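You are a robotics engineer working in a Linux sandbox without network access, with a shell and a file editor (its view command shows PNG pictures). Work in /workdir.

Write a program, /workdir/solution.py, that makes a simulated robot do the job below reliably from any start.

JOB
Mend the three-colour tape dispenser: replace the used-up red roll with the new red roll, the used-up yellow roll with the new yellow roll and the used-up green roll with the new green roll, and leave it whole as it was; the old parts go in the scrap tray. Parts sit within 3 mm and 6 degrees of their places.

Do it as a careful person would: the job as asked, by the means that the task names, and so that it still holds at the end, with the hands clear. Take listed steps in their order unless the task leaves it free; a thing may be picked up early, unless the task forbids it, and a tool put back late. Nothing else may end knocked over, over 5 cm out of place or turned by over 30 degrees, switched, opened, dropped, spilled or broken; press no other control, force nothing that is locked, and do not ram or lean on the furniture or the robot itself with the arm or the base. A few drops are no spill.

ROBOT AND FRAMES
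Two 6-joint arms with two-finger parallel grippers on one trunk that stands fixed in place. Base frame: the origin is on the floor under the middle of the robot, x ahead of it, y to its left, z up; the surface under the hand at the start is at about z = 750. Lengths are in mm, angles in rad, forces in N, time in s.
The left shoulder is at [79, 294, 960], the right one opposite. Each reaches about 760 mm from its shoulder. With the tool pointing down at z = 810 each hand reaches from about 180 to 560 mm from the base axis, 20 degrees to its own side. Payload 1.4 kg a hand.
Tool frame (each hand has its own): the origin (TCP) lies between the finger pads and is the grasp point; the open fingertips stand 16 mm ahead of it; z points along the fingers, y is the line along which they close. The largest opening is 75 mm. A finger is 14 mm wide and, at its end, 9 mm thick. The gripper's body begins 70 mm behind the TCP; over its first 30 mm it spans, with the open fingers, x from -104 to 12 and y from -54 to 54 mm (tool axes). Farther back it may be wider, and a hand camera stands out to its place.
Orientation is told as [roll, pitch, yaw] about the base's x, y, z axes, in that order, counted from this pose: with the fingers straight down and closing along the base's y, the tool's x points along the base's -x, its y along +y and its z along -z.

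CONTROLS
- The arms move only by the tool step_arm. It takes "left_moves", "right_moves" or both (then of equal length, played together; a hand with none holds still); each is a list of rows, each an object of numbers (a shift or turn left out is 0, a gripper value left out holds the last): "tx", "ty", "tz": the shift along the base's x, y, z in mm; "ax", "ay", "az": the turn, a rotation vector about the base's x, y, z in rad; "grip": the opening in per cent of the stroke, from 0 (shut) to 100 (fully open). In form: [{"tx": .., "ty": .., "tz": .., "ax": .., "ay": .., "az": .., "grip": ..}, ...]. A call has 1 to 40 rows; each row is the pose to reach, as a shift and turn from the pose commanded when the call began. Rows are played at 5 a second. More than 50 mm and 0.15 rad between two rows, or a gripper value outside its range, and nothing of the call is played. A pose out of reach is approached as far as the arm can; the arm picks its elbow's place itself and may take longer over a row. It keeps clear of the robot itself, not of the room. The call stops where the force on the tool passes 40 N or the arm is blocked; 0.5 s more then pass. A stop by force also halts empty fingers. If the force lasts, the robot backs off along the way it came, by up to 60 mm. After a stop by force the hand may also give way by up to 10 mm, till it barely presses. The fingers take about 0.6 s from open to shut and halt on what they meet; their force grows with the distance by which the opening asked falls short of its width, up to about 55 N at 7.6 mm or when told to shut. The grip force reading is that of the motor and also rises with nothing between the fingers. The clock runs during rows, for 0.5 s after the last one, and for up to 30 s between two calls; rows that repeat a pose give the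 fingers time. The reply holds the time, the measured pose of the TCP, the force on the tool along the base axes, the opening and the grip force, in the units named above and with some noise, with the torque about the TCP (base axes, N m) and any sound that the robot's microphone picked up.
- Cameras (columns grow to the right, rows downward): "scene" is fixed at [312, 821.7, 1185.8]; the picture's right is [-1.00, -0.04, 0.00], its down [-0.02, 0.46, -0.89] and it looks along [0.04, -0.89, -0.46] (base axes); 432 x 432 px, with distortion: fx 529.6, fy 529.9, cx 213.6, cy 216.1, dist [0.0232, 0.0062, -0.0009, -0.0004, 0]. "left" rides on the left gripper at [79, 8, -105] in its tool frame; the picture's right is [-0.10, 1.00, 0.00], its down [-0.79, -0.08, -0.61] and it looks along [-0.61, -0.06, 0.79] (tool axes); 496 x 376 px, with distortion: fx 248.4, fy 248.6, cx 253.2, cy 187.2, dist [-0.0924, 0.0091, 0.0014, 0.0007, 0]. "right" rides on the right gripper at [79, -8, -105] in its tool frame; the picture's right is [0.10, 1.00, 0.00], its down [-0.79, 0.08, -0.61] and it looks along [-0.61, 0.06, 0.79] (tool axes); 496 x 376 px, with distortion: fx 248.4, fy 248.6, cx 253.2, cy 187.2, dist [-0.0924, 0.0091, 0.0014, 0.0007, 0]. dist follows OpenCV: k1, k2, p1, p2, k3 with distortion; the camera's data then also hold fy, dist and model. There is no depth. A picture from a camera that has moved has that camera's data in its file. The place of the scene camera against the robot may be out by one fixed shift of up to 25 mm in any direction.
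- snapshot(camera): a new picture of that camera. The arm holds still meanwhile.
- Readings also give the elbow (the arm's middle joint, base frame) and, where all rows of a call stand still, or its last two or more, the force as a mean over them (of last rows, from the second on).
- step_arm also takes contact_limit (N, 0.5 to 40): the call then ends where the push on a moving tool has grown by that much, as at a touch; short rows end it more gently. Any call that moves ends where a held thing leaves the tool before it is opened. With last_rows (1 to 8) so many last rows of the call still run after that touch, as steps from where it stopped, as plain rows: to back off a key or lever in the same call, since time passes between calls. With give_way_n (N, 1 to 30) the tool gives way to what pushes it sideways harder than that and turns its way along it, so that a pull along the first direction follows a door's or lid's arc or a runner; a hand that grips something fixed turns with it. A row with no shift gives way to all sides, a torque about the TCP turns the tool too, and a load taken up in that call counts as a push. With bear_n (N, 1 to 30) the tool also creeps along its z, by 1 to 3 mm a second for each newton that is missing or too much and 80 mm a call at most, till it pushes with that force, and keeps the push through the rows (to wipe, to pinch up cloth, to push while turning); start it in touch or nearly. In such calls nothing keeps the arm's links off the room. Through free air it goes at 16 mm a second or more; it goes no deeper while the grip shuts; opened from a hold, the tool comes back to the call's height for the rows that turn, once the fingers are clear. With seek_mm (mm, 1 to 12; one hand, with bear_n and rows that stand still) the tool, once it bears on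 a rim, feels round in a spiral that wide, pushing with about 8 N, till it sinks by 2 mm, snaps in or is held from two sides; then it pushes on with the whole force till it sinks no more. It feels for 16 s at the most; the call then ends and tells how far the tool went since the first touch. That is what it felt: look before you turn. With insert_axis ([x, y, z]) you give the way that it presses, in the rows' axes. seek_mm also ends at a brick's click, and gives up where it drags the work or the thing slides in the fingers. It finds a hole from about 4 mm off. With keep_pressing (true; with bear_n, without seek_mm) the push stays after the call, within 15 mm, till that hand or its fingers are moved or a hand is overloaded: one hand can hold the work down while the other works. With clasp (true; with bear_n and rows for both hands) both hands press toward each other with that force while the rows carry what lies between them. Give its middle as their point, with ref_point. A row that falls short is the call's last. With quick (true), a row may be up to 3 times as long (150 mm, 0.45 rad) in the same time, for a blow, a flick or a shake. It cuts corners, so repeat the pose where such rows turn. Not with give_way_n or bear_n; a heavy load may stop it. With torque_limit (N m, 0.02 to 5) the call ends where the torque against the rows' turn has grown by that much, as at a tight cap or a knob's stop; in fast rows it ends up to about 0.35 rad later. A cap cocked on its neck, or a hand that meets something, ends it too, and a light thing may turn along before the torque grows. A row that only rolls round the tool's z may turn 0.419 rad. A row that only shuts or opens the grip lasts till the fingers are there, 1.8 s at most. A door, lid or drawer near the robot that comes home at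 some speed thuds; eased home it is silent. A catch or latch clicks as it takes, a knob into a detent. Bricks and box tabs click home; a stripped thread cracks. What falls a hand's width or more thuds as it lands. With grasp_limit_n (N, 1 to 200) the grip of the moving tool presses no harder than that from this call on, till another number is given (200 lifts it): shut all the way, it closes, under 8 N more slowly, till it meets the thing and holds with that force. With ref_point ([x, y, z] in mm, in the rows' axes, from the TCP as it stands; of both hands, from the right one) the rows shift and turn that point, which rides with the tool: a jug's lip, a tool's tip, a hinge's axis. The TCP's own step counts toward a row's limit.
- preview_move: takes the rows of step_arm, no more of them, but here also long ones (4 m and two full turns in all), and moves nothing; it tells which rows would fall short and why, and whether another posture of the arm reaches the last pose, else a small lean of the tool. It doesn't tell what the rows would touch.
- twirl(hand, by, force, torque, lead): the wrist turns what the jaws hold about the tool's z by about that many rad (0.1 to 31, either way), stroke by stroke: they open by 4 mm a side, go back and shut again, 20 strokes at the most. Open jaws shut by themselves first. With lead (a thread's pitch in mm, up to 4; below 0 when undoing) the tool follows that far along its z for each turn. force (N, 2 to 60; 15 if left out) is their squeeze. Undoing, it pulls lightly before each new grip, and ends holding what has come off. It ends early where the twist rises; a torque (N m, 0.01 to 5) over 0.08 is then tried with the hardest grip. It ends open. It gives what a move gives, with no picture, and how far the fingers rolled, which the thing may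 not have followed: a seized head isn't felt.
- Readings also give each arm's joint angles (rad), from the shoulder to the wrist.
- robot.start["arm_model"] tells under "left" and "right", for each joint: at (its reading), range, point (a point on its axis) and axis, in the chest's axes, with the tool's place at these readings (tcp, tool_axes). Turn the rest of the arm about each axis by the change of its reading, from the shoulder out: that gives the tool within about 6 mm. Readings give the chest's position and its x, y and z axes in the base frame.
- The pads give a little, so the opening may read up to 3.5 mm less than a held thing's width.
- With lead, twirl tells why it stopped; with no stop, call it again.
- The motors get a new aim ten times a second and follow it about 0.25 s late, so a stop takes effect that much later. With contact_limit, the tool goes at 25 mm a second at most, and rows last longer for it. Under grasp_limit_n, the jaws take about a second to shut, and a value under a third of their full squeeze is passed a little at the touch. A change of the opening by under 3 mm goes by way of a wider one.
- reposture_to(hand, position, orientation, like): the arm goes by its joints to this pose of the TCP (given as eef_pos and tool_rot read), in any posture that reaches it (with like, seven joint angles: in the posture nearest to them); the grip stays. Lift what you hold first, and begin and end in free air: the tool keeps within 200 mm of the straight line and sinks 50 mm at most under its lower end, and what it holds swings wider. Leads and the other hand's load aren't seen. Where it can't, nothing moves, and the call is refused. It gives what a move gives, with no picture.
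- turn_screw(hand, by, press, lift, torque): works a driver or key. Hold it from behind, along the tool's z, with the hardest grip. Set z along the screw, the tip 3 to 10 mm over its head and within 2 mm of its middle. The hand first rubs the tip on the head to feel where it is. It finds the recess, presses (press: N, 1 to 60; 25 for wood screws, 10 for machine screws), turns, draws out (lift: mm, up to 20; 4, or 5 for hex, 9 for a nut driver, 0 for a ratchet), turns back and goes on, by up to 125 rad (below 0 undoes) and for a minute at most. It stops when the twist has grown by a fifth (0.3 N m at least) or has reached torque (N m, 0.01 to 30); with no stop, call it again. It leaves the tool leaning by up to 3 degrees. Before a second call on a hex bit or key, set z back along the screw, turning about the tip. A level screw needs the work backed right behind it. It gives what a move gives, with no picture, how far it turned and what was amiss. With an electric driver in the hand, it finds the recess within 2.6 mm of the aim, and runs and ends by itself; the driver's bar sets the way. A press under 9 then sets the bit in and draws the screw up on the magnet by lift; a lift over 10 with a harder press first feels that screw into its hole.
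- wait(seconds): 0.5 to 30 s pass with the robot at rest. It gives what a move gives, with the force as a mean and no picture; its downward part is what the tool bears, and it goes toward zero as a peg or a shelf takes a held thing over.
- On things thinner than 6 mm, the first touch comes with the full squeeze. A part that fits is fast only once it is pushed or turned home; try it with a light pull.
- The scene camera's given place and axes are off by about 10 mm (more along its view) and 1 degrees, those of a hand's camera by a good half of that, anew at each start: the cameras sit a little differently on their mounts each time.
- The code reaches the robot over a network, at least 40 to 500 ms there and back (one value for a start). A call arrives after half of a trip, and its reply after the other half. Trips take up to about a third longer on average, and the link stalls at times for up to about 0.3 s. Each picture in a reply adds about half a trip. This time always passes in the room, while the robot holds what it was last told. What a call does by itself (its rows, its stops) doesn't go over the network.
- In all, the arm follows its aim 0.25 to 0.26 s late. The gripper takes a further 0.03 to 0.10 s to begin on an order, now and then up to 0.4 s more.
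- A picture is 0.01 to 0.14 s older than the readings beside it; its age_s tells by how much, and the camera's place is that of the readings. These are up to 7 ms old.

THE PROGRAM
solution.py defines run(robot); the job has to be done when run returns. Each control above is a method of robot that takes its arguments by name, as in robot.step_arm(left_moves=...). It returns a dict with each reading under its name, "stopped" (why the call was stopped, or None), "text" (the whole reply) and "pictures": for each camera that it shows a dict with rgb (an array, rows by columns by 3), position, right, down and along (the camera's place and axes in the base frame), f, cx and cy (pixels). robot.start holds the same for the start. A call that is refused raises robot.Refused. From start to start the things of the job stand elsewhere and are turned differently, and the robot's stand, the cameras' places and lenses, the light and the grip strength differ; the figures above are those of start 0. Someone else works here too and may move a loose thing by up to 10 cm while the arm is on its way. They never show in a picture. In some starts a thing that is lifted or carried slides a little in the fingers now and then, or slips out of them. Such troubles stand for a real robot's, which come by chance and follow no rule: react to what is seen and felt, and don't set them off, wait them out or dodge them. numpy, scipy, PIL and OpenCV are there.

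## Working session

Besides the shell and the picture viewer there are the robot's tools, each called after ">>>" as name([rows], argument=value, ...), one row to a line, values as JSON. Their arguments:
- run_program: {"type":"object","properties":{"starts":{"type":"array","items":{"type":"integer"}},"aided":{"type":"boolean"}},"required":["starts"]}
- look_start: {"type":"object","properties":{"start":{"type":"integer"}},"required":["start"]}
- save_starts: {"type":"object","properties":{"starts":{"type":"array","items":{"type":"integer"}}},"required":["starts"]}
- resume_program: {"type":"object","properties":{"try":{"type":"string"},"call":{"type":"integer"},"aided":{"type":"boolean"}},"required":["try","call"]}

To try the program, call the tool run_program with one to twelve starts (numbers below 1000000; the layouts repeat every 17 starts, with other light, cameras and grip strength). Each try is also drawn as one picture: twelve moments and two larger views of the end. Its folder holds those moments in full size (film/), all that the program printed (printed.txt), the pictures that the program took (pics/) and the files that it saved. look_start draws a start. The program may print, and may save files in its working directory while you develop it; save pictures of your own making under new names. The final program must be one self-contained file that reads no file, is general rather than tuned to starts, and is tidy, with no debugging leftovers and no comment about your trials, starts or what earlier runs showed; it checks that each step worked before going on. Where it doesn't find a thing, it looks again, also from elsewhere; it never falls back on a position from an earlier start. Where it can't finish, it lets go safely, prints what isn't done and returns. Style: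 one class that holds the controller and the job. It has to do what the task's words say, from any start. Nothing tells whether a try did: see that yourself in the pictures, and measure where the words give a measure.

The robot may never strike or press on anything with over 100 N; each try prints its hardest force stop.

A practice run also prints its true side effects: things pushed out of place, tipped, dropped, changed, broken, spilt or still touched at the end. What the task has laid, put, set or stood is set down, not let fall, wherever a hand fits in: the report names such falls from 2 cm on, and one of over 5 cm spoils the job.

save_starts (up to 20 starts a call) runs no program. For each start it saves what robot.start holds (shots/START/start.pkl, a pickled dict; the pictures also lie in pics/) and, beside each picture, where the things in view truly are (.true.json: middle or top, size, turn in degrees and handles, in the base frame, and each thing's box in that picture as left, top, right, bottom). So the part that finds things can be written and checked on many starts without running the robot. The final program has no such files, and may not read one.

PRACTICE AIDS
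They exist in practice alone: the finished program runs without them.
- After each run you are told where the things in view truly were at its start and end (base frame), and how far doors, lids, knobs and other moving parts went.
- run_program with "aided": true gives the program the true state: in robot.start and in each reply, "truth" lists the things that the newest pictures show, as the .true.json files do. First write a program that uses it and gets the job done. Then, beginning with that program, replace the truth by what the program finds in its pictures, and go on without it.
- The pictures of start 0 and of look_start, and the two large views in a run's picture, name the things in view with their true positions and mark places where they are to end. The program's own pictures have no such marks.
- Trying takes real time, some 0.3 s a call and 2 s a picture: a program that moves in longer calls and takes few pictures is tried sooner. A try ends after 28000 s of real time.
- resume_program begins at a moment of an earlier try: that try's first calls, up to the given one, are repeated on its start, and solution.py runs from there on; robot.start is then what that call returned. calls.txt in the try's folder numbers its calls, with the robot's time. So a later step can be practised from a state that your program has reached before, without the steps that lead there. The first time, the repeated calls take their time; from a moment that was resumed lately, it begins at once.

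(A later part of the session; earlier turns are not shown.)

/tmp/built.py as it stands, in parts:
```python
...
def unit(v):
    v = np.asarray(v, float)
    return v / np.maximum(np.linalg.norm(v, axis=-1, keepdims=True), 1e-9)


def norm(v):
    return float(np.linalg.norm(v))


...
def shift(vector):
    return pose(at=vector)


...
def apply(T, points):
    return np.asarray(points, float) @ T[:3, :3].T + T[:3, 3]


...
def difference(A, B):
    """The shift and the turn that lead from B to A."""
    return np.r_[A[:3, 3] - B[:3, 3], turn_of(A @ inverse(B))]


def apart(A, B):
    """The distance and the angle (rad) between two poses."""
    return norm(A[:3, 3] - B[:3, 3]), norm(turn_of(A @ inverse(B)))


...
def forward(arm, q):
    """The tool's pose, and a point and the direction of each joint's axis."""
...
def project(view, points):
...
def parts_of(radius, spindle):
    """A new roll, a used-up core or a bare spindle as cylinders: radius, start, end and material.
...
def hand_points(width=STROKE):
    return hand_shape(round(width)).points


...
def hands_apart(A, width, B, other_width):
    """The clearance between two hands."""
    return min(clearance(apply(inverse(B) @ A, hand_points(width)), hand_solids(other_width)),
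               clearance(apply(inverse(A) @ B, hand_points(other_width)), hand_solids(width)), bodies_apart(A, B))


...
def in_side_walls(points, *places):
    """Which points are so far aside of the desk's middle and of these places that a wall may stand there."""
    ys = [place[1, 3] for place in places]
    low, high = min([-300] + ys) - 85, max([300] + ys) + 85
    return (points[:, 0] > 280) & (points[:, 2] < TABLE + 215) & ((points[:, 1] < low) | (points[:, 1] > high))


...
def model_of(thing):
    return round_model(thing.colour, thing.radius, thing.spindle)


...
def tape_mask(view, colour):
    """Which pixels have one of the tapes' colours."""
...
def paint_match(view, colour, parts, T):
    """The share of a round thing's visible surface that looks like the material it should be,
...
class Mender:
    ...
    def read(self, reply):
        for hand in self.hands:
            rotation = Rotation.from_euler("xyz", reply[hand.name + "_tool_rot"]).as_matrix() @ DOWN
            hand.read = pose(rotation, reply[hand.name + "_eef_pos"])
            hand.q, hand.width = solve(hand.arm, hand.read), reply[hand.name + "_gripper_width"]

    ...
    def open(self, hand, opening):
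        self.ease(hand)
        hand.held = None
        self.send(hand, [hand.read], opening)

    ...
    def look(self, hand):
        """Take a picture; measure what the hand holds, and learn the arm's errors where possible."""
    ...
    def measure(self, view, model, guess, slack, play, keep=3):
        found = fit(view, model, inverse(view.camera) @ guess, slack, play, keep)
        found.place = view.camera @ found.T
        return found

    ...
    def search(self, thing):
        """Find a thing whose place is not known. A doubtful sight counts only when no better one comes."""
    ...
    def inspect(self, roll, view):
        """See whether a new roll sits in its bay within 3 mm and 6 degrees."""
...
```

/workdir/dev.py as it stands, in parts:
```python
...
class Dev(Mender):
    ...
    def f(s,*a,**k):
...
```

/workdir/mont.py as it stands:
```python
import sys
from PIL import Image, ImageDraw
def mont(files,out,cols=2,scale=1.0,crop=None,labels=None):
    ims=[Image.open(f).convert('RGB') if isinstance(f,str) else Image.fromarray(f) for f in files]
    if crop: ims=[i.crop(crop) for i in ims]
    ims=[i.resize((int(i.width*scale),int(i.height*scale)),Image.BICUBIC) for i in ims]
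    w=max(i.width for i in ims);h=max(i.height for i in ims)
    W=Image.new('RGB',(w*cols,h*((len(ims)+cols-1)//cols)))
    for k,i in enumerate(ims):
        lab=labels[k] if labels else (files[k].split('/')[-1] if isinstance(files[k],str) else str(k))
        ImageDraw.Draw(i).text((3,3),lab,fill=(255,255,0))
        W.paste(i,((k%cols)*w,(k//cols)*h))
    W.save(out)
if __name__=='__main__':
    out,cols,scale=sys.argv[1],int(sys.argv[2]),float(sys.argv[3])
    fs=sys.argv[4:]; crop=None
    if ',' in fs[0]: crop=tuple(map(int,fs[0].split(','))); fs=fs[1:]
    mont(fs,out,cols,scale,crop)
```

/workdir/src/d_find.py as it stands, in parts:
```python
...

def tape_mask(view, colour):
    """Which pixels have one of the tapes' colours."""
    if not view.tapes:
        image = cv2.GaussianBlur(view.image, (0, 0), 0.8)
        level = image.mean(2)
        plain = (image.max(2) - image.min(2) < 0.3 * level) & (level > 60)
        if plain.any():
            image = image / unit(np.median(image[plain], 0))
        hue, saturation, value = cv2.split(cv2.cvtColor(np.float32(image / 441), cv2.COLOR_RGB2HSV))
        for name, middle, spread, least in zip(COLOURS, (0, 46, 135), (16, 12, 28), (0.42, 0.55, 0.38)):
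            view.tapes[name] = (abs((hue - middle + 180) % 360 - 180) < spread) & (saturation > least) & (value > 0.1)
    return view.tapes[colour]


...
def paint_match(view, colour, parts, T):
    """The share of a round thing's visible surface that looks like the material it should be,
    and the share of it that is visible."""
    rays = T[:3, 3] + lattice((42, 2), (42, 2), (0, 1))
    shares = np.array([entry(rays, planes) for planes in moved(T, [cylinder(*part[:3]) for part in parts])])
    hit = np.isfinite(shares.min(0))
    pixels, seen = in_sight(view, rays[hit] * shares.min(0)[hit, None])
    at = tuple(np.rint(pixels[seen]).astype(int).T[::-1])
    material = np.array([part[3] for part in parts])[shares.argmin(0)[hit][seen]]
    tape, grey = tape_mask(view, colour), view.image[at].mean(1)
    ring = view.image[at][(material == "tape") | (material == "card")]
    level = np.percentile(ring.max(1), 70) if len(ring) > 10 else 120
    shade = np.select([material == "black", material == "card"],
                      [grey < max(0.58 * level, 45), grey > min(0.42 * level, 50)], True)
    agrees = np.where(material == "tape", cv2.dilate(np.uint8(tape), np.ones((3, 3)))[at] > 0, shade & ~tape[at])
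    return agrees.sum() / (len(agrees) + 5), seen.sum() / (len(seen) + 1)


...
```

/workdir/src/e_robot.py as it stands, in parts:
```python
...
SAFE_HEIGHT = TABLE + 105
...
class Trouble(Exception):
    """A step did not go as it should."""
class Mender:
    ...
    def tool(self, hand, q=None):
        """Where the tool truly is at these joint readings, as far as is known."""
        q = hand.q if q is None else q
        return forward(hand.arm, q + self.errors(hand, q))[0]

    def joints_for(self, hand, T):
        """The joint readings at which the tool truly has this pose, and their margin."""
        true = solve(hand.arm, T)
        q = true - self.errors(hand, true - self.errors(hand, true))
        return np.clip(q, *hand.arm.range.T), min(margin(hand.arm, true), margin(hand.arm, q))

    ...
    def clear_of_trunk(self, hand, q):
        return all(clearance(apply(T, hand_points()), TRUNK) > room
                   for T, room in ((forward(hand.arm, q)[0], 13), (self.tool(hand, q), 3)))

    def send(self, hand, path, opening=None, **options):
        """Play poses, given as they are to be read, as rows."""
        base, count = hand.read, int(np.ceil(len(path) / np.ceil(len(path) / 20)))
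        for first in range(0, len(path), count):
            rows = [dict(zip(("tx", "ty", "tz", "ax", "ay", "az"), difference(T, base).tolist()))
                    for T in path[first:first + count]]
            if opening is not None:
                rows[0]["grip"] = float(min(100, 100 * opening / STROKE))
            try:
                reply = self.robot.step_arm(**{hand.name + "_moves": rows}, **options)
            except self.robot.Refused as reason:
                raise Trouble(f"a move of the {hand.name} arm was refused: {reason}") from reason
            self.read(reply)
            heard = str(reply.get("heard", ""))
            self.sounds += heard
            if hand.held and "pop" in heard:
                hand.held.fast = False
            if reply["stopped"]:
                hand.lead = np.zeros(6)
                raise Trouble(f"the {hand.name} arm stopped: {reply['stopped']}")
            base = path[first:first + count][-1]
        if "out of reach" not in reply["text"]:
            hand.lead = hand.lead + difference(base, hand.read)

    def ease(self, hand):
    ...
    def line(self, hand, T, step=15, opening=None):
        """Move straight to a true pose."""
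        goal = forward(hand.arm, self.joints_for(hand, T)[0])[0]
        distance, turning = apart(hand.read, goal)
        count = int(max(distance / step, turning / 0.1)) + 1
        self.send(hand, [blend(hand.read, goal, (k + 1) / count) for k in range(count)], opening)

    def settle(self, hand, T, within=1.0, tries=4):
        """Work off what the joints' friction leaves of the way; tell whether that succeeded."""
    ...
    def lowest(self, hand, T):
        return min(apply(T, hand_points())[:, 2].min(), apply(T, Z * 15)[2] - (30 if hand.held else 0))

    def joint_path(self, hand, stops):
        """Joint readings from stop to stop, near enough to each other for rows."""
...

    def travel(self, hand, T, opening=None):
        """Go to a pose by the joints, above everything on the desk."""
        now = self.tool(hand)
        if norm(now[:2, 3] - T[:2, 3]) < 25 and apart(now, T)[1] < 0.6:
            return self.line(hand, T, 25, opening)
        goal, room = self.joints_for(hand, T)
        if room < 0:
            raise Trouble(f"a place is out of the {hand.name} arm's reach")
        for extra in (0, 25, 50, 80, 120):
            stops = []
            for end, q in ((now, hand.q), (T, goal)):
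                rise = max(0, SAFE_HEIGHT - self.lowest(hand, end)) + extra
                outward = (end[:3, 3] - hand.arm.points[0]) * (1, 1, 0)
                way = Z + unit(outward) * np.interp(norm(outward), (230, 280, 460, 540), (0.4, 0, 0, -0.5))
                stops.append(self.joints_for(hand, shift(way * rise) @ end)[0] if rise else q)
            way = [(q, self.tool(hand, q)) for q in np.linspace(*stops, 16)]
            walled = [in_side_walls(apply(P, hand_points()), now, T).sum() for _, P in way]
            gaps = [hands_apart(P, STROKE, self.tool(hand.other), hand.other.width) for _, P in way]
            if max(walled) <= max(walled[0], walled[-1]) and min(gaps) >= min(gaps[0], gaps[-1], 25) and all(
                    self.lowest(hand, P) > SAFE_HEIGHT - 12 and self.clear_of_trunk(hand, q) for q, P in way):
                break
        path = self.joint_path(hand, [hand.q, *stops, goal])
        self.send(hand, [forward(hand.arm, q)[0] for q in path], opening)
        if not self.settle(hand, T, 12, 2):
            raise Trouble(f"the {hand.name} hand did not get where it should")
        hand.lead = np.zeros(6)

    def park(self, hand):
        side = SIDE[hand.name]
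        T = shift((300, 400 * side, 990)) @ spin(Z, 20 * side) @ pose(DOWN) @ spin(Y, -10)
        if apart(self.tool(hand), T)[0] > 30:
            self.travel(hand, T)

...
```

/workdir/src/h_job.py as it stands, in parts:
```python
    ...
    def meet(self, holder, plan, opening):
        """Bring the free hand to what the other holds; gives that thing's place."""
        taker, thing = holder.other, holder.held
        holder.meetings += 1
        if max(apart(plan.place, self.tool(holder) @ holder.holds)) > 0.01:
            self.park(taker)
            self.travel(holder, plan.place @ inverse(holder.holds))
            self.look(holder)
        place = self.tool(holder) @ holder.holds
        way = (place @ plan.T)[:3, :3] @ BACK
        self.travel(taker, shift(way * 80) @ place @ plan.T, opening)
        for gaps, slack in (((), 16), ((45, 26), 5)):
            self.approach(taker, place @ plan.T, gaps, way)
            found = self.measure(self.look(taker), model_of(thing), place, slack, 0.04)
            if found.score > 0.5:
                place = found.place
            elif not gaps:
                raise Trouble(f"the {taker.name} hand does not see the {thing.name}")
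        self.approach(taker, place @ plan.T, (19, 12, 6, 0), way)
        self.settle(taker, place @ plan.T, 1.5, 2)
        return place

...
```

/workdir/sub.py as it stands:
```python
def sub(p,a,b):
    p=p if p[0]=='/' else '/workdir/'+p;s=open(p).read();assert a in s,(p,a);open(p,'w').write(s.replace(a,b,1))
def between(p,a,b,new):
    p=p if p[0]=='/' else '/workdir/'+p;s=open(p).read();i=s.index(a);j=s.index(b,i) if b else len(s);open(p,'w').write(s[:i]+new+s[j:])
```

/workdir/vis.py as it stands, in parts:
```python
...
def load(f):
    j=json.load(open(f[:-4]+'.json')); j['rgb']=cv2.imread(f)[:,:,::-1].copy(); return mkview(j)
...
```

View /workdir/v/m.jpg

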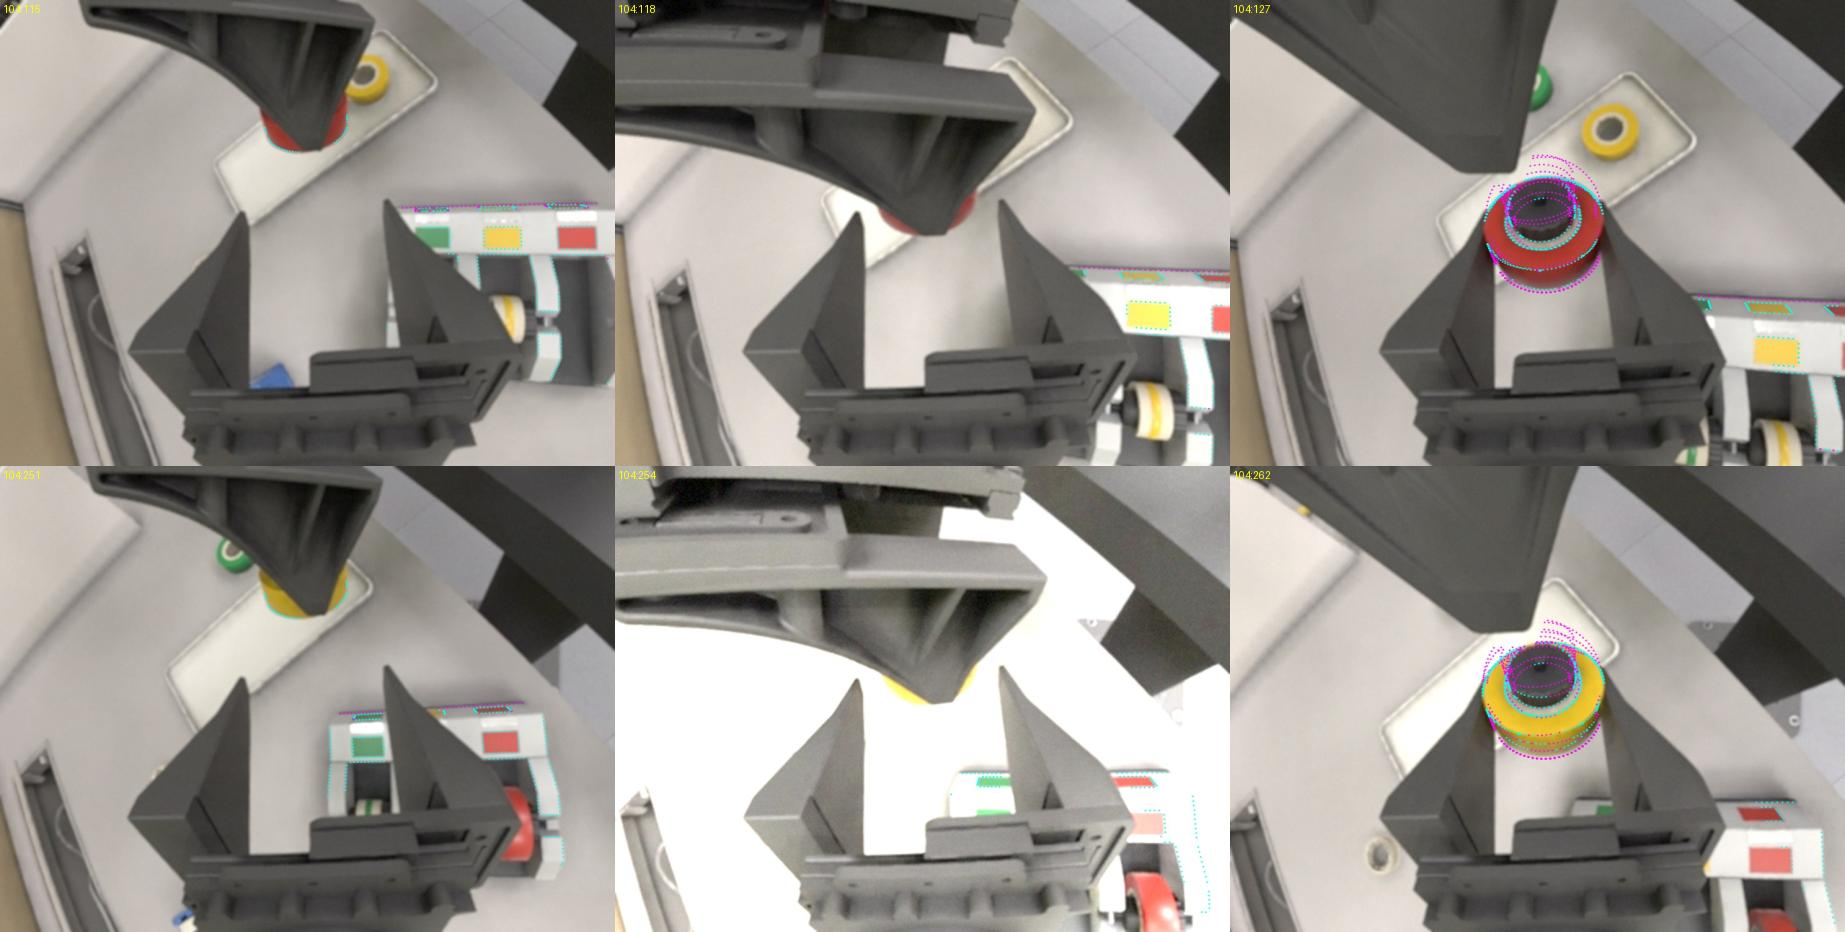

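```bash
cd /workdir && cat t_ho.py; python3 t_ho.py 29 2>&1 | tail -50
```

```text
import glob,re,sys,numpy as np,collections
np.set_printoptions(precision=1,suppress=True,linewidth=200)
V=lambda s:np.array(s.split(),float)
res=collections.defaultdict(list)
for d in sorted(sum([glob.glob(f'runs/{int(r):03d}_start*') for r in sys.argv[1:]],[])):
    L=open(d+'/log.txt').read().split('\n')
    for i,l in enumerate(L):
        if '== hand_over' not in l: continue
        ms=[];shut=False
        for k in L[i+1:i+30]:
            if 'RECOVER' in k or ('==' in k and 'meet' not in k): break
            m=re.search(r'measure v\d+ (\S+)/(\d+).*off \[(.*?)\]',k)
            if m: ms.append((int(m.group(2)),V(m.group(3))))
            shut|='shut' in k
            m=re.search(r'held (\S+) .*?\[(.*?)\] ax\[(.*?)\] was \[(.*?)\] ax\[(.*?)\]',k)
            if m and shut:
                a=V(m.group(5));kind=m.group(1)+(' end' if abs(a[2])>68 else ' 113' if a[0]<0 else ' -67')
                res[kind].append((*(V(m.group(2))-V(m.group(4)))[[0,2]],V(m.group(2))[2],ms[0][0],ms[-1][0],d[5:]+k[:5]));break
for k,r in res.items():
    a=np.array([x[:5] for x in r]);print(k,len(a),'dx dz depth n1 n2')
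    for p in(0,10,50,90,100): print('   ',p,np.percentile(a,p,axis=0))
new 113 12 dx dz depth n1 n2
    0 [ -0.7  -3.    5.6 125.  118. ]
    10 [ -0.1  -2.3   6.5 127.5 122.2]
    50 [  0.9  -1.    7.  135.5 133. ]
    90 [  1.1   0.2   8.3 140.  139.6]
    100 [  1.4   6.3  14.6 142.  141. ]
new -67 24 dx dz depth n1 n2
    0 [-2.3 -7.9  3.6 32.   0. ]
    10 [-0.8 -5.6  5.3 33.   0. ]
    50 [ 0.9 -2.7  7.9 42.   0. ]
    90 [ 2.1 -0.3 10.5 50.4 16.7]
    100 [ 2.4  9.  19.7 52.  29. ]
```

```bash
cd /workdir && cat > t_ho2.py <<'E'
import glob,re,sys,pickle,numpy as np
from dev import *
rows=[]
for d in sorted(sum([glob.glob(f'runs/{int(r):03d}_start*') for r in sys.argv[1:]],[])):
    L=open(d+'/log.txt').read().split('\n')
    for i,l in enumerate(L):
        if '== hand_over' not in l: continue
        ms=[];shut=False
        for k in L[i+1:i+30]:
            if 'RECOVER' in k or ('==' in k and 'meet' not in k): break
            m=re.search(r'measure v(\d+) ',k)
            if m: ms.append(int(m.group(1)))
            shut|='shut' in k
            m=re.search(r'^\[(\d+) .*held (\S+) .*?\[(.*?)\] ax\[(.*?)\] was \[(.*?)\] ax\[(.*?)\]',k)
            if m and shut:
                ld=lambda n:pickle.load(open(glob.glob(f'{d}/dbg/{n:03d}_*.pkl')[0],'rb'))
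                a=ld(ms[0]);b=ld(int(m.group(1)));c=ld(ms[-1])
                was=np.array(m.group(5).split(),float);ax=np.array(m.group(6).split(),float)
                T,g,s,n=a['fits'][-1];off=a['mount'][:3,:3]@(T[:3,3]-g[:3,3])
                T2,g2,s2,n2=c['fits'][-1];off2=a['mount'][:3,:3]@(T2[:3,3]-g2[:3,3])
                err=b['holds'][:3,3]-was
                print(d[9:],ms[0],'113' if ax[0]<0 else '-67',n,n2,'off',off,'off2',off2,'err',err,'without',err+off+off2*(s2>.5),'depth %.1f'%b['holds'][2,3]);break
E
python3 t_ho2.py 29 | sort -k3,3 -s
```

```text
start103 107 -67 44 0 off [-3.6  3.3  6. ] off2 [0. 0. 0.] err [ 1.2 -0.  -4.2] without [-2.4  3.3  1.8] depth 7.9
start103 242 -67 52 16 off [-3.7  2.8  5.3] off2 [ 0.8 -1.   0.1] err [ 1.  -0.2 -2.7] without [-1.8  1.7  2.6] depth 7.5
start103 381 -67 44 0 off [-3.9  3.6  6.2] off2 [0. 0. 0.] err [ 2.2  0.  -3.7] without [-1.7  3.7  2.4] depth 7.3
start104 115 -67 33 0 off [-0.6 -2.   5.2] off2 [0. 0. 0.] err [ 1.3  0.  -5.8] without [ 0.7 -2.  -0.6] depth 4.9
start104 251 -67 33 0 off [-1.7 -0.2  6.1] off2 [0. 0. 0.] err [ 0.9 -0.  -7.9] without [-0.8 -0.2 -1.8] depth 3.6
start104 381 -67 32 0 off [-2.   0.4  6.1] off2 [0. 0. 0.] err [ 1.3 -0.  -5.9] without [-0.7  0.4  0.2] depth 6.3
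start105 109 -67 47 22 off [ 0.3  0.7 -0.3] off2 [-0.4 -1.  -0.7] err [-0.6 -0.1 -2.1] without [-0.6 -0.3 -3.1] depth 8.3
start105 242 -67 52 29 off [-0.5 -1.4 -2.4] off2 [-0.3 -0.2 -0.2] err [-0.3 -0.1 -2.8] without [-1.  -1.7 -5.3] depth 9.2
start105 378 -67 43 0 off [ 1.7 -2.3  3.8] off2 [0. 0. 0.] err [ 0.3 -0.  -5.3] without [ 1.9 -2.3 -1.5] depth 5.2
start106 111 -67 39 0 off [0.2 1.7 5.4] off2 [0. 0. 0.] err [-0.1  0.  -3.6] without [0.  1.7 1.9] depth 5.8
start106 264 -67 45 0 off [4.2 6.1 2.1] off2 [0. 0. 0.] err [-0.7 -0.2  0.2] without [3.5 5.9 2.4] depth 11.1
start106 399 -67 33 0 off [1.  2.2 0.4] off2 [0. 0. 0.] err [-2.3  0.1  1.1] without [-1.2  2.3  1.5] depth 10.8
start108 132 -67 40 0 off [-2.5 -0.2  3.5] off2 [0. 0. 0.] err [ 0.   0.1 -2.5] without [-2.5 -0.   1. ] depth 9.1
start108 240 -67 40 0 off [-2.7 -0.1  3.1] off2 [0. 0. 0.] err [ 1.   0.1 -3.4] without [-1.7 -0.  -0.3] depth 7.4
start108 369 -67 46 0 off [-4.2  0.3  5.6] off2 [0. 0. 0.] err [ 2.3 -0.  -5.2] without [-2.   0.3  0.3] depth 5.5
start110 92 -67 49 12 off [-2.2  1.   2.1] off2 [ 0.2 -0.9  0.1] err [ 1.3 -0.1 -1.3] without [-0.7 -0.   0.8] depth 9.9
start110 227 -67 46 17 off [-2.2  2.2  3.2] off2 [-0.4 -0.5 -0.5] err [ 2.4 -0.  -1.9] without [-0.2  1.7  0.8] depth 9.2
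start110 362 -67 51 0 off [-3.2  1.5  3.5] off2 [-0.1 -0.7  0.1] err [ 1.9 -0.  -2.5] without [-1.3  1.4  0.9] depth 7.8
start111 113 -67 35 0 off [0.7 1.  0.3] off2 [0. 0. 0.] err [ 0.8  0.1 -1.3] without [ 1.4  1.  -1. ] depth 9.9
start111 274 -67 38 0 off [-0.9  1.1  2.7] off2 [0. 0. 0.] err [ 1.9  0.  -2.2] without [1.  1.2 0.4] depth 8.0
start111 408 -67 41 0 off [-0.1  1.2 -0.7] off2 [ 0.  -0.4  2.3] err [-0.8 -0.2  9. ] without [-0.9  1.1  8.3] depth 19.7
start113 117 -67 49 0 off [-1.4  0.7  6.5] off2 [0. 0. 0.] err [-1.  -0.1 -2.7] without [-2.4  0.6  3.7] depth 7.8
start113 248 -67 36 0 off [-0.6 -0.4  5.8] off2 [0. 0. 0.] err [-0.4 -0.2 -1.7] without [-1.  -0.7  4.2] depth 8.0
start113 364 -67 41 0 off [-0.4 -0.3  6. ] off2 [0. 0. 0.] err [0. 0. 0.] without [-0.4 -0.3  6. ] depth 10.7
start102 110 113 142 141 off [-2.5 -4.2  0.5] off2 [-0.4 -0.8 -1. ] err [ 1.1 -0.2 -0.2] without [-1.8 -5.1 -0.6] depth 8.3
start102 222 113 136 140 off [-1.4 -5.   1.4] off2 [-0.2 -0.7 -0.4] err [ 0.4 -0.2 -0.4] without [-1.1 -5.9  0.7] depth 8.1
start102 334 113 138 136 off [-1.3 -6.5  1.2] off2 [-0.2 -0.3 -1. ] err [ 1.  -0.1 -0.7] without [-0.5 -7.  -0.5] depth 7.0
start107 87 113 133 133 off [-5.8 -4.8  2.3] off2 [ 0.5 -0.7 -1.5] err [ 1.  -0.2 -1.3] without [-4.3 -5.7 -0.5] depth 7.1
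start107 217 113 127 124 off [-6.  -2.5  1.8] off2 [ 1.  -0.5 -1. ] err [ 1.  -0.1 -2.2] without [-4.  -3.1 -1.5] depth 6.7
start107 350 113 125 122 off [-5.8 -2.6  4.2] off2 [ 0.9 -1.  -2.3] err [ 1.4 -0.2 -3. ] without [-3.5 -3.7 -1.1] depth 5.6
start109 115 113 140 136 off [-0.5 -1.1  3.4] off2 [-0.5  0.4 -1.1] err [ 0.7 -0.1 -1.7] without [-0.3 -0.8  0.6] depth 6.8
start109 245 113 132 131 off [ 0.2 -3.2  5.6] off2 [ 0.  -0.1 -0.9] err [ 0.9 -0.1 -2.3] without [ 1.1 -3.4  2.4] depth 6.5
start109 376 113 140 133 off [-1.4 -2.1  3.7] off2 [-0.2 -0.3 -1.5] err [ 0.9 -0.  -1.9] without [-0.8 -2.5  0.4] depth 6.5
start112 106 113 136 130 off [-0.2  4.7 -1. ] off2 [-0.   0.6 -0.3] err [-0.1 -0.   0.2] without [-0.4  5.3 -1.1] depth 8.0
start112 234 113 135 133 off [ 0.6  4.2 -0.6] off2 [ 0.2  0.7 -1.1] err [-0.  -0.1  0. ] without [ 0.7  4.9 -1.7] depth 7.7
start112 363 113 132 118 off [-3.1  3.4 -0.7] off2 [ 0.1 -0.  -0.4] err [-0.7 -0.2  6.3] without [-3.6  3.1  5.2] depth 14.6
```

```bash
cd /workdir && grep -v learn runs/029_start111/log.txt | awk -F'[][ ]' '$2>=400' | cut -c1-150 | head -40; ./V 29 111:408 420 112:376
```

```text
[401 t748]   settle right 3 calls err [ 0.7  0.7 -0.7] 0.2deg True
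[402 t750]   shut right for 54.0 w 52.8 True other moved 
[404 t752]   held new green roll 0.72/99 [-1.   0.  10.3] ax[-22   0 -98] was [-0.1  0.  11.4] ax[-26   0 -97] w 52.8 sp 0
[404 t752] == hand_over right
[404 t752]   meeting ('[330. 110. 905.] ax[-25 -43  87]', 'room 5.3 body 8.0 grip', '[-2.9  0.  11.3] ax[ 96   0 -28]', 'q', array([1. , 0.4, 1.8, 0.3
[404 t752] == meet right
[405 t757]   settle right 0 calls err [3.  0.3 3.3] 0.9deg True
[406 t757]   held new green roll 0.60/82 [-1.2  0.1 10.8] ax[-23   0 -97] was [-1.   0.  10.3] ax[-22   0 -98] w 52.8 sp 0
[407 t763]   settle left 0 calls err [1.6 0.9 1.2] 0.7deg True
[408 t763]   measure v408 0.80/41 [331.9 110.5 907.3] ax[-25 -42  87] off [-1.1  0.9  0.2] 0.2deg
[410 t766]   approach left to 26 err [-0.8 -1.4  0.3] q3 2.12
[411 t766]   measure v411 0.00/0 [332.3 108.7 905.8] ax[-25 -41  88] off [ 0.3 -1.8 -1.5] 0.5deg
[415 t771]   approach left to 0 err [-0.4 -0.4  0.7] q3 2.16
[415 t771]   settle left 0 calls err [-0.4 -0.4  0.7] 0.4deg True
[416 t773]   shut left for 54.0 w 53.0 True other moved [ 0.6 -0.3  0. ]
[419 t777]   held new green roll 0.72/100 [-4.9 -0.2 19.7] ax[ 95   1 -32] was [-4.1 -0.  10.7] ax[ 96   0 -28] w 51.4 sp 0
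[419 t777] == push_home new green roll
[419 t777]   meeting ('[333.  104.  902.3] ax[-24 -38  89]', 'room 8.3 body 28.1 grip', '[ 5.4 -0.  33.7] ax[-29   0 -96]', 'q', array([0.1, 0.2, 2.2,
[419 t777] == meet left
[421 t786]   settle right 0 calls err [ 1.1 -0.7  3.2] 1.1deg True
[422 t786]   measure v422 0.82/128 [334.4 105.1 903.7] ax[-23 -39  89] off [1.4 1.  1.5] 0.8deg
[424 t789]   approach right to 26 err [ 0.2 -0.1 -0.3] q3 1.63
[425 t789]   measure v425 0.78/120 [334.7 105.1 903.4] ax[-22 -39  90] off [ 0.3  0.  -0.4] 0.7deg
[429 t794] !! step_arm None ['heard: snap']
[429 t794]   approach right to 0 err [-0.4 -0.   1. ] q3 1.62
[429 t794]   settle right 0 calls err [-0.4 -0.   1. ] 0.1deg True
[431 t796]   held new green roll 0.82/112 [-5.7 -0.1 20.9] ax[ 94   0 -33] was [-4.9 -0.2 19.7] ax[ 95   0 -32] w 51.4 sp 0
[431 t796] == seat green
[433 t805]   settle right 0 calls err [1.3 1.6 3.1] 0.3deg True
[435 t812]   settle left 0 calls err [ 0.2 -1.2  2. ] 0.5deg True
[436 t812]   held new green roll 0.76/105 [-6.1 -0.1 21.5] ax[ 94   0 -34] was [-5.7 -0.1 20.9] ax[ 94   0 -33] w 51.4 sp 0
[438 t815]   approach left to 38 err [-0.5 -1.6  2.8] q3 1.17
[439 t815]   held new green roll 0.72/99 [-5.8 -0.1 21. ] ax[ 94   0 -33] was [-6.1 -0.1 21.5] ax[ 94   0 -34] w 51.4 sp 0
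[445 t822]   approach left to 14 err [-0.6  0.2 -1. ] q3 1.23
[449 t826]   approach left to 0 err [ 0.5 -1.  -0.6] q3 1.25
[452 t829] == inspect new green roll
[452 t829]   measure v452 0.92/76 [473.6  42.2 795.1] ax[-11  99   5] off [ 0.2  1.1 -0.7] 3.1deg
[453 t834]   settle left 0 calls err [ 4.3 -0.3  6.3] 0.8deg True
[453 t834] == share_work new red roll
[453 t834]   keeper left
missing 111 420
```

```bash
cd /workdir && grep -h " state " runs/029_start*/log.txt -H | sed -E 's/runs.029_start//; s/.log.txt//' | grep "new" | awk '{print}' | grep -E "paint 0\.[0-7]" | cut -c1-120 | head -40; cat lk.py; cat t_paint4.py | head -40
```

```text
102:[211 t431]   state v211 new yellow roll 15.0->15.0 0.75/121 paint 0.79 (was 0.75 0.79)
103:[292 t590]   state v292 new green roll None->None 0.77/151 paint 0.77 (was 0.77 0.77)
104:[165 t323]   state v165 new yellow roll None->None 0.76/148 paint 0.75 (was 0.76 0.75)
104:[172 t333]   state v172 new yellow roll None->None 0.58/96 paint 0.64 (was 0.58 0.64)
106:[311 t592]   state v311 new green roll None->None 0.79/156 paint 0.73 (was 0.79 0.73)
107:[133 t261]   state v133 new yellow roll None->None 0.85/165 paint 0.78 (was 0.85 0.78)
107:[348 t611]   state v348 new green roll 0->0 0.59/85 paint 0.77 (was 0.59 0.77)
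109:[172 t322]   state v172 new yellow roll None->None 0.89/145 paint 0.79 (was 0.89 0.79)
# offline helper: load a saved look and try fits on it
import pickle,sys,numpy as np,cv2
import dev
from dev import *
def load(p):
    d=pickle.load(open(p,'rb'));v=make_view(d['picture']);v.camera=d['camera'];v.solids=list(d['solids']);v.d=d;return v
def show(v,items,out,s=6,box=None,pad=45):
    im=cv2.resize((np.clip(v.image/200,0,1)**.6*255).astype(np.uint8),None,fx=s,fy=s,interpolation=cv2.INTER_CUBIC)
    allp=[]
    for it in items:
        if isinstance(it,tuple):
            p,px,n,c=visible_edges(v,it[0],it[1]);good=[None]*len(px)
        else:
            if not hasattr(it,'pixels'): continue
            px,good=it.pixels,it.good
        allp+=list(px)
        for q,g in zip(px,good):
            cv2.circle(im,tuple(((q+.5)*s*16-8).astype(int).tolist()),24,(255,255,0) if g is None else (0,255,255) if g else (255,0,255),-1,cv2.LINE_AA,4)
    if box is None:
        c=np.mean(allp,0);box=[c[0]-pad,c[1]-pad,c[0]+pad,c[1]+pad]
    x0,y0,x1,y1=[max(0,int(b*s)) for b in box]
    im=im[y0:y1,x0:x1]
    if out: cv2.imwrite(out,im[...,::-1])
    return im
import pickle,numpy as np,collections
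rows=pickle.load(open('/tmp/rows.pkl','rb'))
def P(x): return sum(s*n for s,n in x.values())/(sum(n for s,n in x.values())+5)
for name,mer in(('paint',lambda o:o[4]),('e*p2',lambda o:o[0]*o[4]**2)):
    print(name);res=collections.defaultdict(list)
    for f,kind,sp,o in rows:
        if sp=='perch': print('   perch',{s:round(float(mer(o[s])),2) for s in o});continue
        res[kind,sp is None].append((mer(o[0])-mer(o[None]),mer(o[0 if sp is not None else None]),f))
    for k,r in sorted(res.items()):
        a=np.array([x[:2] for x in r]);print('  ',k,len(r),'present-absent',np.percentile(a[:,0],[0,3,50,97,100]).round(2).tolist(),'true',np.percentile(a[:,1],[0,3,50]).round(2).tolist())
```

```bash
cd /workdir && cat > t_pm.py <<'E'
from lk import *
from mont import mont
import glob
ims=[];labs=[]
for s,n,c in [(103,292,'green'),(104,165,'yellow'),(106,311,'green'),(107,133,'yellow'),(109,172,'yellow')]:
    v=load(glob.glob(f'runs/029_start{s}/dbg/{n:03d}_*.pkl')[0])
    T=[f for f in v.d['fits'] if f[3]>100 and f[0][2,3]<260][-1][0]
    p=project(v,T[:3,3]).astype(int);sl=(slice(max(p[1]-55,0),p[1]+55),slice(p[0]-55,p[0]+55))
    raw=np.asarray(v.d['picture']['rgb'])[sl];m=tape_mask(v,c)[sl]
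    ims.append(cv2.resize(np.vstack([raw,np.uint8(np.dstack([m]*3)*255)]),None,fx=3,fy=3,interpolation=cv2.INTER_NEAREST));labs.append(f'{s}:{n} {paint_match(v,c,parts_of(ROLL,None),T)[0]:.2f}')
mont(ims,'v/m.jpg',5,1.0,labels=labs)
E
python3 t_pm.py
```

```text
(no output)
```

View /workdir/v/m.jpg

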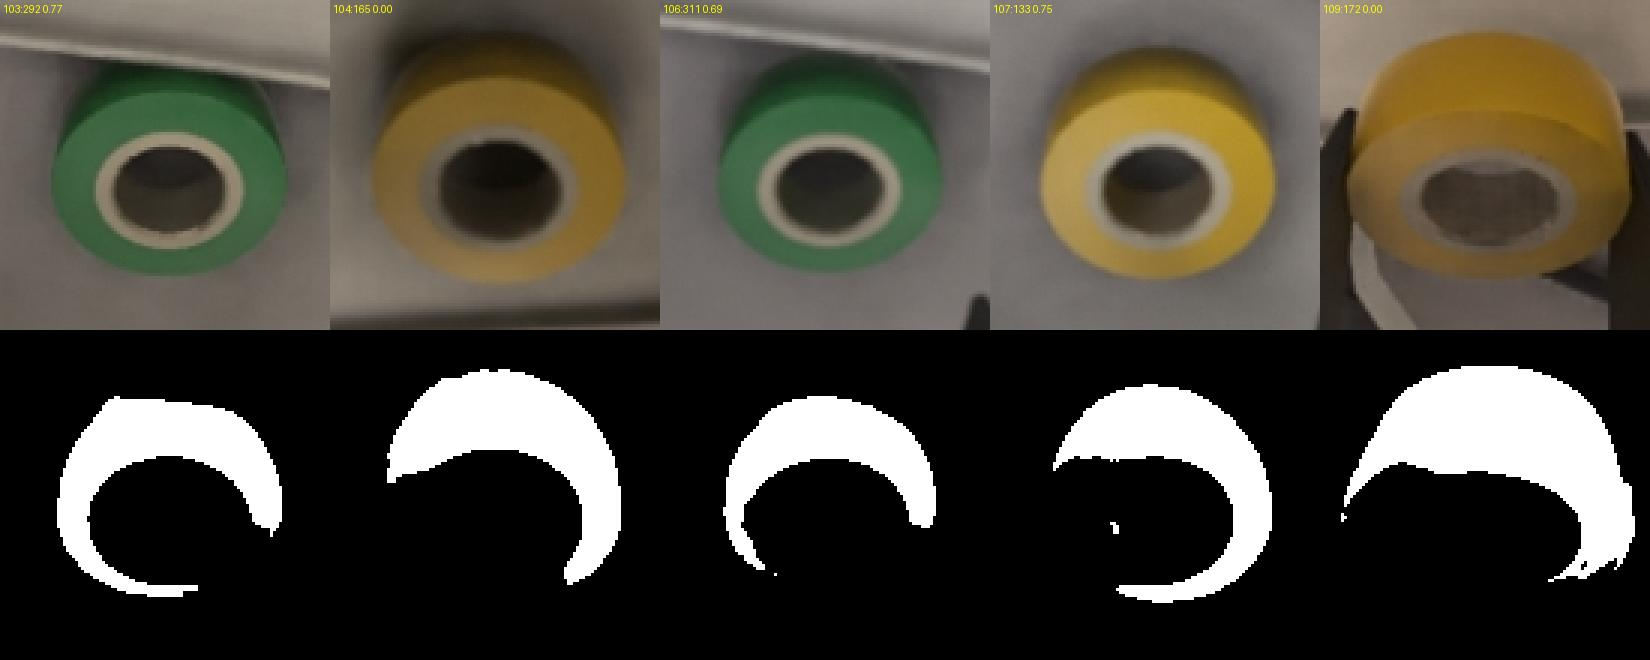

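```bash
cd /workdir && cp -r src old/src_029 && python3 - <<'E'
from sub import sub
import inspect,sub as S
print(inspect.getsource(S))
E
```

```text
def sub(p,a,b):
    p=p if p[0]=='/' else '/workdir/'+p;s=open(p).read();assert a in s,(p,a);open(p,'w').write(s.replace(a,b,1))
def between(p,a,b,new):
    p=p if p[0]=='/' else '/workdir/'+p;s=open(p).read();i=s.index(a);j=s.index(b,i) if b else len(s);open(p,'w').write(s[:i]+new+s[j:])
```

```bash
cd /workdir && python3 - <<'E'
from sub import *
sub('src/d_find.py','''def tape_mask(view, colour):
    """Which pixels have one of the tapes' colours."""''','''def tape_mask(view, colour, strength=1.0):
    """Which pixels have one of the tapes' colours, at least this strong; a sheen makes it paler."""''')
sub('src/d_find.py','''            view.tapes[name] = (abs((hue - middle + 180) % 360 - 180) < spread) & (saturation > least) & (value > 0.1)
    return view.tapes[colour]''','''            view.tapes[name] = (abs((hue - middle + 180) % 360 - 180) < spread) * (value > 0.1) * saturation / least
    return view.tapes[colour] > strength''')
sub('src/d_find.py','''    tape, grey = tape_mask(view, colour), view.image[at].mean(1)''','''    tape, grey = cv2.dilate(np.uint8(tape_mask(view, colour, PALE)), np.ones((3, 3)))[at] > 0, view.image[at].mean(1)''')
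sub('src/d_find.py','''cv2.dilate(np.uint8(tape), np.ones((3, 3)))[at] > 0, shade & ~tape[at])''','''tape, shade & ~tape_mask(view, colour)[at])''')
sub('src/d_find.py','''def tape_mask''','''PALE = 0.7


def tape_mask''')
E
sed -i 's/m=tape_mask(v,c)\[sl\]/m=(tape_mask(v,c)[sl]*1.+tape_mask(v,c,.8)[sl]+tape_mask(v,c,.7)[sl]+tape_mask(v,c,.6)[sl])\/4/' t_pm.py && python3 t_pm.py; cat t_loose2.py | head -50; ls t_spot.py t_loose.py && cat t_loose.py | head -50
```

```text
# benchmark of the bare-spindle finder on saved views
import pickle,sys,collections,time
from lk import *
from mock import Mock
from mont import mont
C=pickle.load(open('/tmp/loose.pkl','rb'))
def state(D):
    m=Mender(Mock(0));m.dispenser=D['dispenser'];T={t['name']:t for t in D['truth']}
    m.bays={c:None for c in COLOURS};m.bare+=1
    off=np.zeros(3)
    if 'three-colour tape dispenser' in T: off=apply(m.dispenser,(0,23,-17))-T['three-colour tape dispenser']['centre']
    m.off=off
    for c in COLOURS:
        for th,n in((m.cores[c],f'used-up {c} roll'),(m.rolls[c],f'{c} roll')):
            th.spindle=None
            if n in T:
                p=np.array(T[n]['centre'])+off
                if p[2]<810:
                    th.place=axis_pose(p,X,Z)
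                    if any(t['name']=='ribbed spindle' and norm(np.subtract(t['centre'],T[n]['centre']))<17 for t in D['truth']): th.spindle=0
    if 'scrap tray' in T: m.tray=shift((*(np.array(T['scrap tray']['centre'])+off)[:2],750))@spin(Z,T['scrap tray']['yaw']+90)
    return m
def cases(maxper=6):
    g=collections.defaultdict(list)
    for f,t in C:
        v=load(f);m=state(v.d);p=np.array(t['centre'])+m.off
        px,seen=in_sight(v,apply(inverse(v.camera),p+lattice((12,12),(12,12),(0,1))),moved(inverse(v.camera)@m.dispenser,DISPENSER_SOLIDS))
        if seen.all() and norm(p-v.camera[:3,3])<420: g[f.split('/')[1],tuple(np.round(np.array(t['centre'])/14).astype(int)),t['tilt']//8].append((f,t,norm(p-v.camera[:3,3]),v.camera[:3,3]))
    out=[]
    for k,l in g.items():
        keep=[]
        for c in l:
            if all(norm(c[3]-o[3])>25 for o in keep): keep.append(c)
        out+=[c[:2] for c in keep[:maxper]]
    return out
if __name__=='__main__':
    import os
    if not os.path.exists('/tmp/loose2.pkl'): pickle.dump(cases(),open('/tmp/loose2.pkl','wb'))
    ims=[];labs=[];ok=0;L=pickle.load(open('/tmp/loose2.pkl','rb'))
    for i,(f,t) in enumerate(L):
        v=load(f);m=state(v.d);p=np.array(t['centre'])+m.off;t0=time.time()
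        r=m.spot(v,m.spindles['red'],p+(30,-30,0))
        b=r or max(m.fits,key=lambda f:f.score*f.count*f.paint**4,default=None)
        s=f"{i:2} {f.split('/')[1][9:]}:{f.split('/')[-1][:5]} d{norm(p-v.camera[:3,3]):.0f} tilt{t['tilt']:3} yaw{t['yaw']:4.0f} z{t['centre'][2]:.0f}"
        if b:
            tl=np.degrees(np.arccos(-b.place[2,0]));good=norm((b.place[:3,3]-p)[:2])<14 and abs(tl-t['tilt'])<15;ok+=bool(r and good)
            s+=f" {'FOUND' if r else 'none '} {'ok ' if good else 'BAD'} err {b.place[:3,3]-p} tilt {tl:.0f} head {np.degrees(np.arctan2(b.place[1,0],b.place[0,0])):.0f} {b.score:.2f}/{b.count} p{b.paint:.2f} {time.time()-t0:.1f}s"
        print(s);c=project(v,apply(inverse(v.camera),p));c=np.clip(c,35,[461,341])
        ims.append(show(v,[b] if b else [],None,3,[c[0]-35,c[1]-35,c[0]+35,c[1]+35]));labs.append(str(i))
    print(ok,len(L));mont(ims,'v/m.jpg',9,1.0,labels=labs)
t_loose.py
t_spot.py
# collect saved views that show loose things (by truth)
import glob,pickle,sys,collections
from lk import *
def cases(runs):
    out=[]
    for d in sorted(sum([glob.glob(f'runs/{r:03d}_start*') for r in runs],[])):
        for f in sorted(glob.glob(d+'/dbg/*.pkl')):
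            D=pickle.load(open(f,'rb'));T=D['truth'] or []
            rings=[np.array(t['centre']) for t in T if t['name'].endswith(' roll') and 'clear' not in t['name']]
            for t in T:
                if t['name']=='ribbed spindle' and t['centre'][2]<792 and all(np.hypot(*(r-t['centre'])[:2])>9 for r in rings) and not (D['held'] or '').startswith('spindle'):
                    out.append((f,t))
    return out
if __name__=='__main__':
    C=cases([int(a) for a in sys.argv[1:]]);pickle.dump(C,open('/tmp/loose.pkl','wb'))
    g=collections.defaultdict(list)
    for f,t in C: g[f.split('/')[1],tuple(np.round(np.array(t['centre'])/6).astype(int)*6),t['tilt']//8*8].append(f.split('/')[-1][:5])
    for k,v in g.items(): print(k[0],[int(x) for x in k[1]],k[2],len(v),v[:5])
```

View /workdir/v/m.jpg

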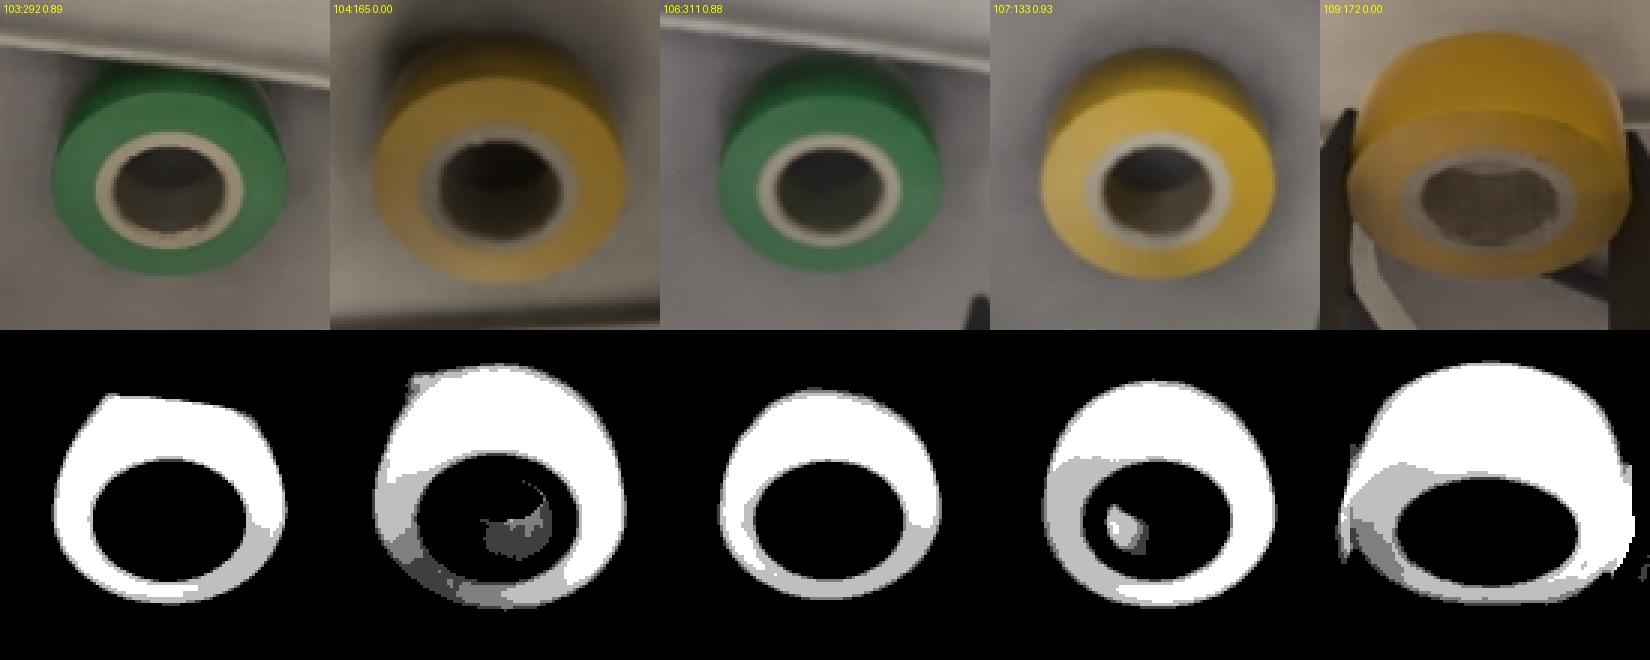

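```bash
cd /workdir && python3 - <<'E'
from sub import *
sub('src/d_find.py','PALE = 0.7','PALE = 0.65')
sub('src/e_robot.py','return np.clip(q, *hand.arm.range.T), min','return np.clip(q, *(hand.arm.range + (0.08, -0.08)).T), min')
sub('src/e_robot.py','''            base = path[first:first + count][-1]
        if "out of reach" not in reply["text"]:
            hand.lead = hand.lead + difference(base, hand.read)
''','''            if "out of reach" in reply["text"]:
                return
            base = path[first:first + count][-1]
        hand.lead = hand.lead + difference(base, hand.read)
''')
sub('src/e_robot.py','"""Play poses, given as they are to be read, as rows."""','"""Play poses, given as they are to be read, as rows; the first that falls short is the last."""')
between('src/e_robot.py','    def travel(self','    def park(','''    def route(self, hand, T):
        """Joint readings that lead to a pose, above everything on the desk."""
        now, (goal, room) = self.tool(hand), self.joints_for(hand, T)
        if room < 0:
            raise Trouble(f"a place is out of the {hand.name} arm's reach")
        for extra in (0, 25, 50, 80, 120):
            stops = []
            for end, q in ((now, hand.q), (T, goal)):
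                rise = max(0, SAFE_HEIGHT - self.lowest(hand, end)) + extra
                outward = (end[:3, 3] - hand.arm.points[0]) * (1, 1, 0)
                way = Z + unit(outward) * np.interp(norm(outward), (230, 280, 460, 540), (0.4, 0, 0, -0.5))
                stops.append(self.joints_for(hand, shift(way * rise) @ end)[0] if rise else q)
            way = [(q, self.tool(hand, q)) for q in np.linspace(*stops, 16)]
            walled = [in_side_walls(apply(P, hand_points()), now, T).sum() for _, P in way]
            gaps = [hands_apart(P, STROKE, self.tool(hand.other), hand.other.width) for _, P in way]
            if max(walled) <= max(walled[0], walled[-1]) and min(gaps) >= min(gaps[0], gaps[-1], 25) and all(
                    self.lowest(hand, P) > SAFE_HEIGHT - 12 and self.clear_of_trunk(hand, q) for q, P in way):
                break
        return self.joint_path(hand, [hand.q, *stops, goal])

    def travel(self, hand, T, opening=None):
        """Go to a pose: straight if it is near, and else by a route."""
        def near(limit):
            return norm(self.tool(hand)[:2, 3] - T[:2, 3]) < limit and apart(self.tool(hand), T)[1] < 0.6
        if near(25):
            return self.line(hand, T, 25, opening)
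        for _ in range(3):
            self.send(hand, [forward(hand.arm, q)[0] for q in self.route(hand, T)], opening)
            if near(45):
                break
        if not (near(45) and self.settle(hand, T, 12, 2)):
            raise Trouble(f"the {hand.name} hand did not get where it should")
        hand.lead = np.zeros(6)

''')
sub('src/h_job.py','''            found = self.measure(self.look(taker), model_of(thing), place, slack, 0.04)
            if found.score > 0.5:
                place = found.place
''','''            view = self.look(taker)
            found = self.measure(view, model_of(thing), place, slack, 0.04)
            if found.score > 0.5:
                # Where little of the thing shows, its distance is no surer than the arms' readings are.
                ray = unit(place[:3, 3] - view.camera[:3, 3]) * (found.count < 55 and thing.radius == ROLL)
                place = shift(ray * (ray @ difference(place, found.place)[:3]) / 2) @ found.place
''')
E
grep -v learn runs/029_start106/log.txt | awk -F'[][ ]' '$2>=180 && $2<200' | cut -c1-250 | head -24
```

```text
[183 t361]   approach left to 0 err [-0.6  0.1  0.1] q3 1.41
[183 t361]   settle left 0 calls err [-0.6  0.1  0.1] 0.5deg True
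[184 t363]   shut left for 34.0 w 33.5 True other moved 
[186 t365]   held used-up yellow roll 0.83/90 [ 0.4 -0.1  9.5] ax[ 91   0 -41] was [ 1.  -0.   8.3] ax[ 92   0 -39] w 33.5 sp 0
[186 t365]   meeting ('[330. 110. 905.] ax[-77   0  64]', 'room 4.4 body 9.7 grip', '[ 2.8  0.  28.1] ax[-29   0 -96]', 'q', array([0.2, 0.3, 2. , 0.8, 0.9, 0.6]), array([ 1.3,  0.5,  1.6,  0.6,  2.1, -1.4]))
[186 t365] == meet left
[187 t376]   settle left 0 calls err [ 1.2 -2.2  3.3] 1.3deg True
[188 t376]   held used-up yellow roll 0.62/69 [ 0.5 -0.1  9.4] ax[ 91   0 -41] was [ 0.4 -0.1  9.5] ax[ 91   0 -41] w 33.5 sp 0
[188 t376] RECOVER a place is out of the right arm's reach
[188 t376]   truth [('ribbed spindle', [326.0, 101.0, 910.0], 129), ('yellow roll', [305.0, -50.0, 759.0], 0), ('green roll', [377.0, -328.0, 759.0], 0), ('used-up red roll', [417.0, 241.0, 771.0], 90), ('used-up yellow roll', [326.0, 101.0, 910.0], 
[191 t382]   holds [('used-up yellow roll', 33.5), (None, 75.0)]
[191 t382] == draw_spindle yellow
[191 t382] == hand_over left
[191 t382]   meeting None
[191 t382] == set_aside left
[192 t391]   settle left 0 calls err [ 1.8 -1.5  2.7] 0.8deg True
[193 t391]   held used-up yellow roll 0.66/67 [5.3 0.3 8.7] ax[ 66   1 -75] was [ 3.4 -0.4 14. ] ax[ 66   0 -75] w 33.5 sp 0
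[193 t391] == put_down left
[197 t399]   approach left to 1 err [ 1.2 -1.3  1.7] q3 2.67
[199 t401] == pick left used-up yellow roll
```

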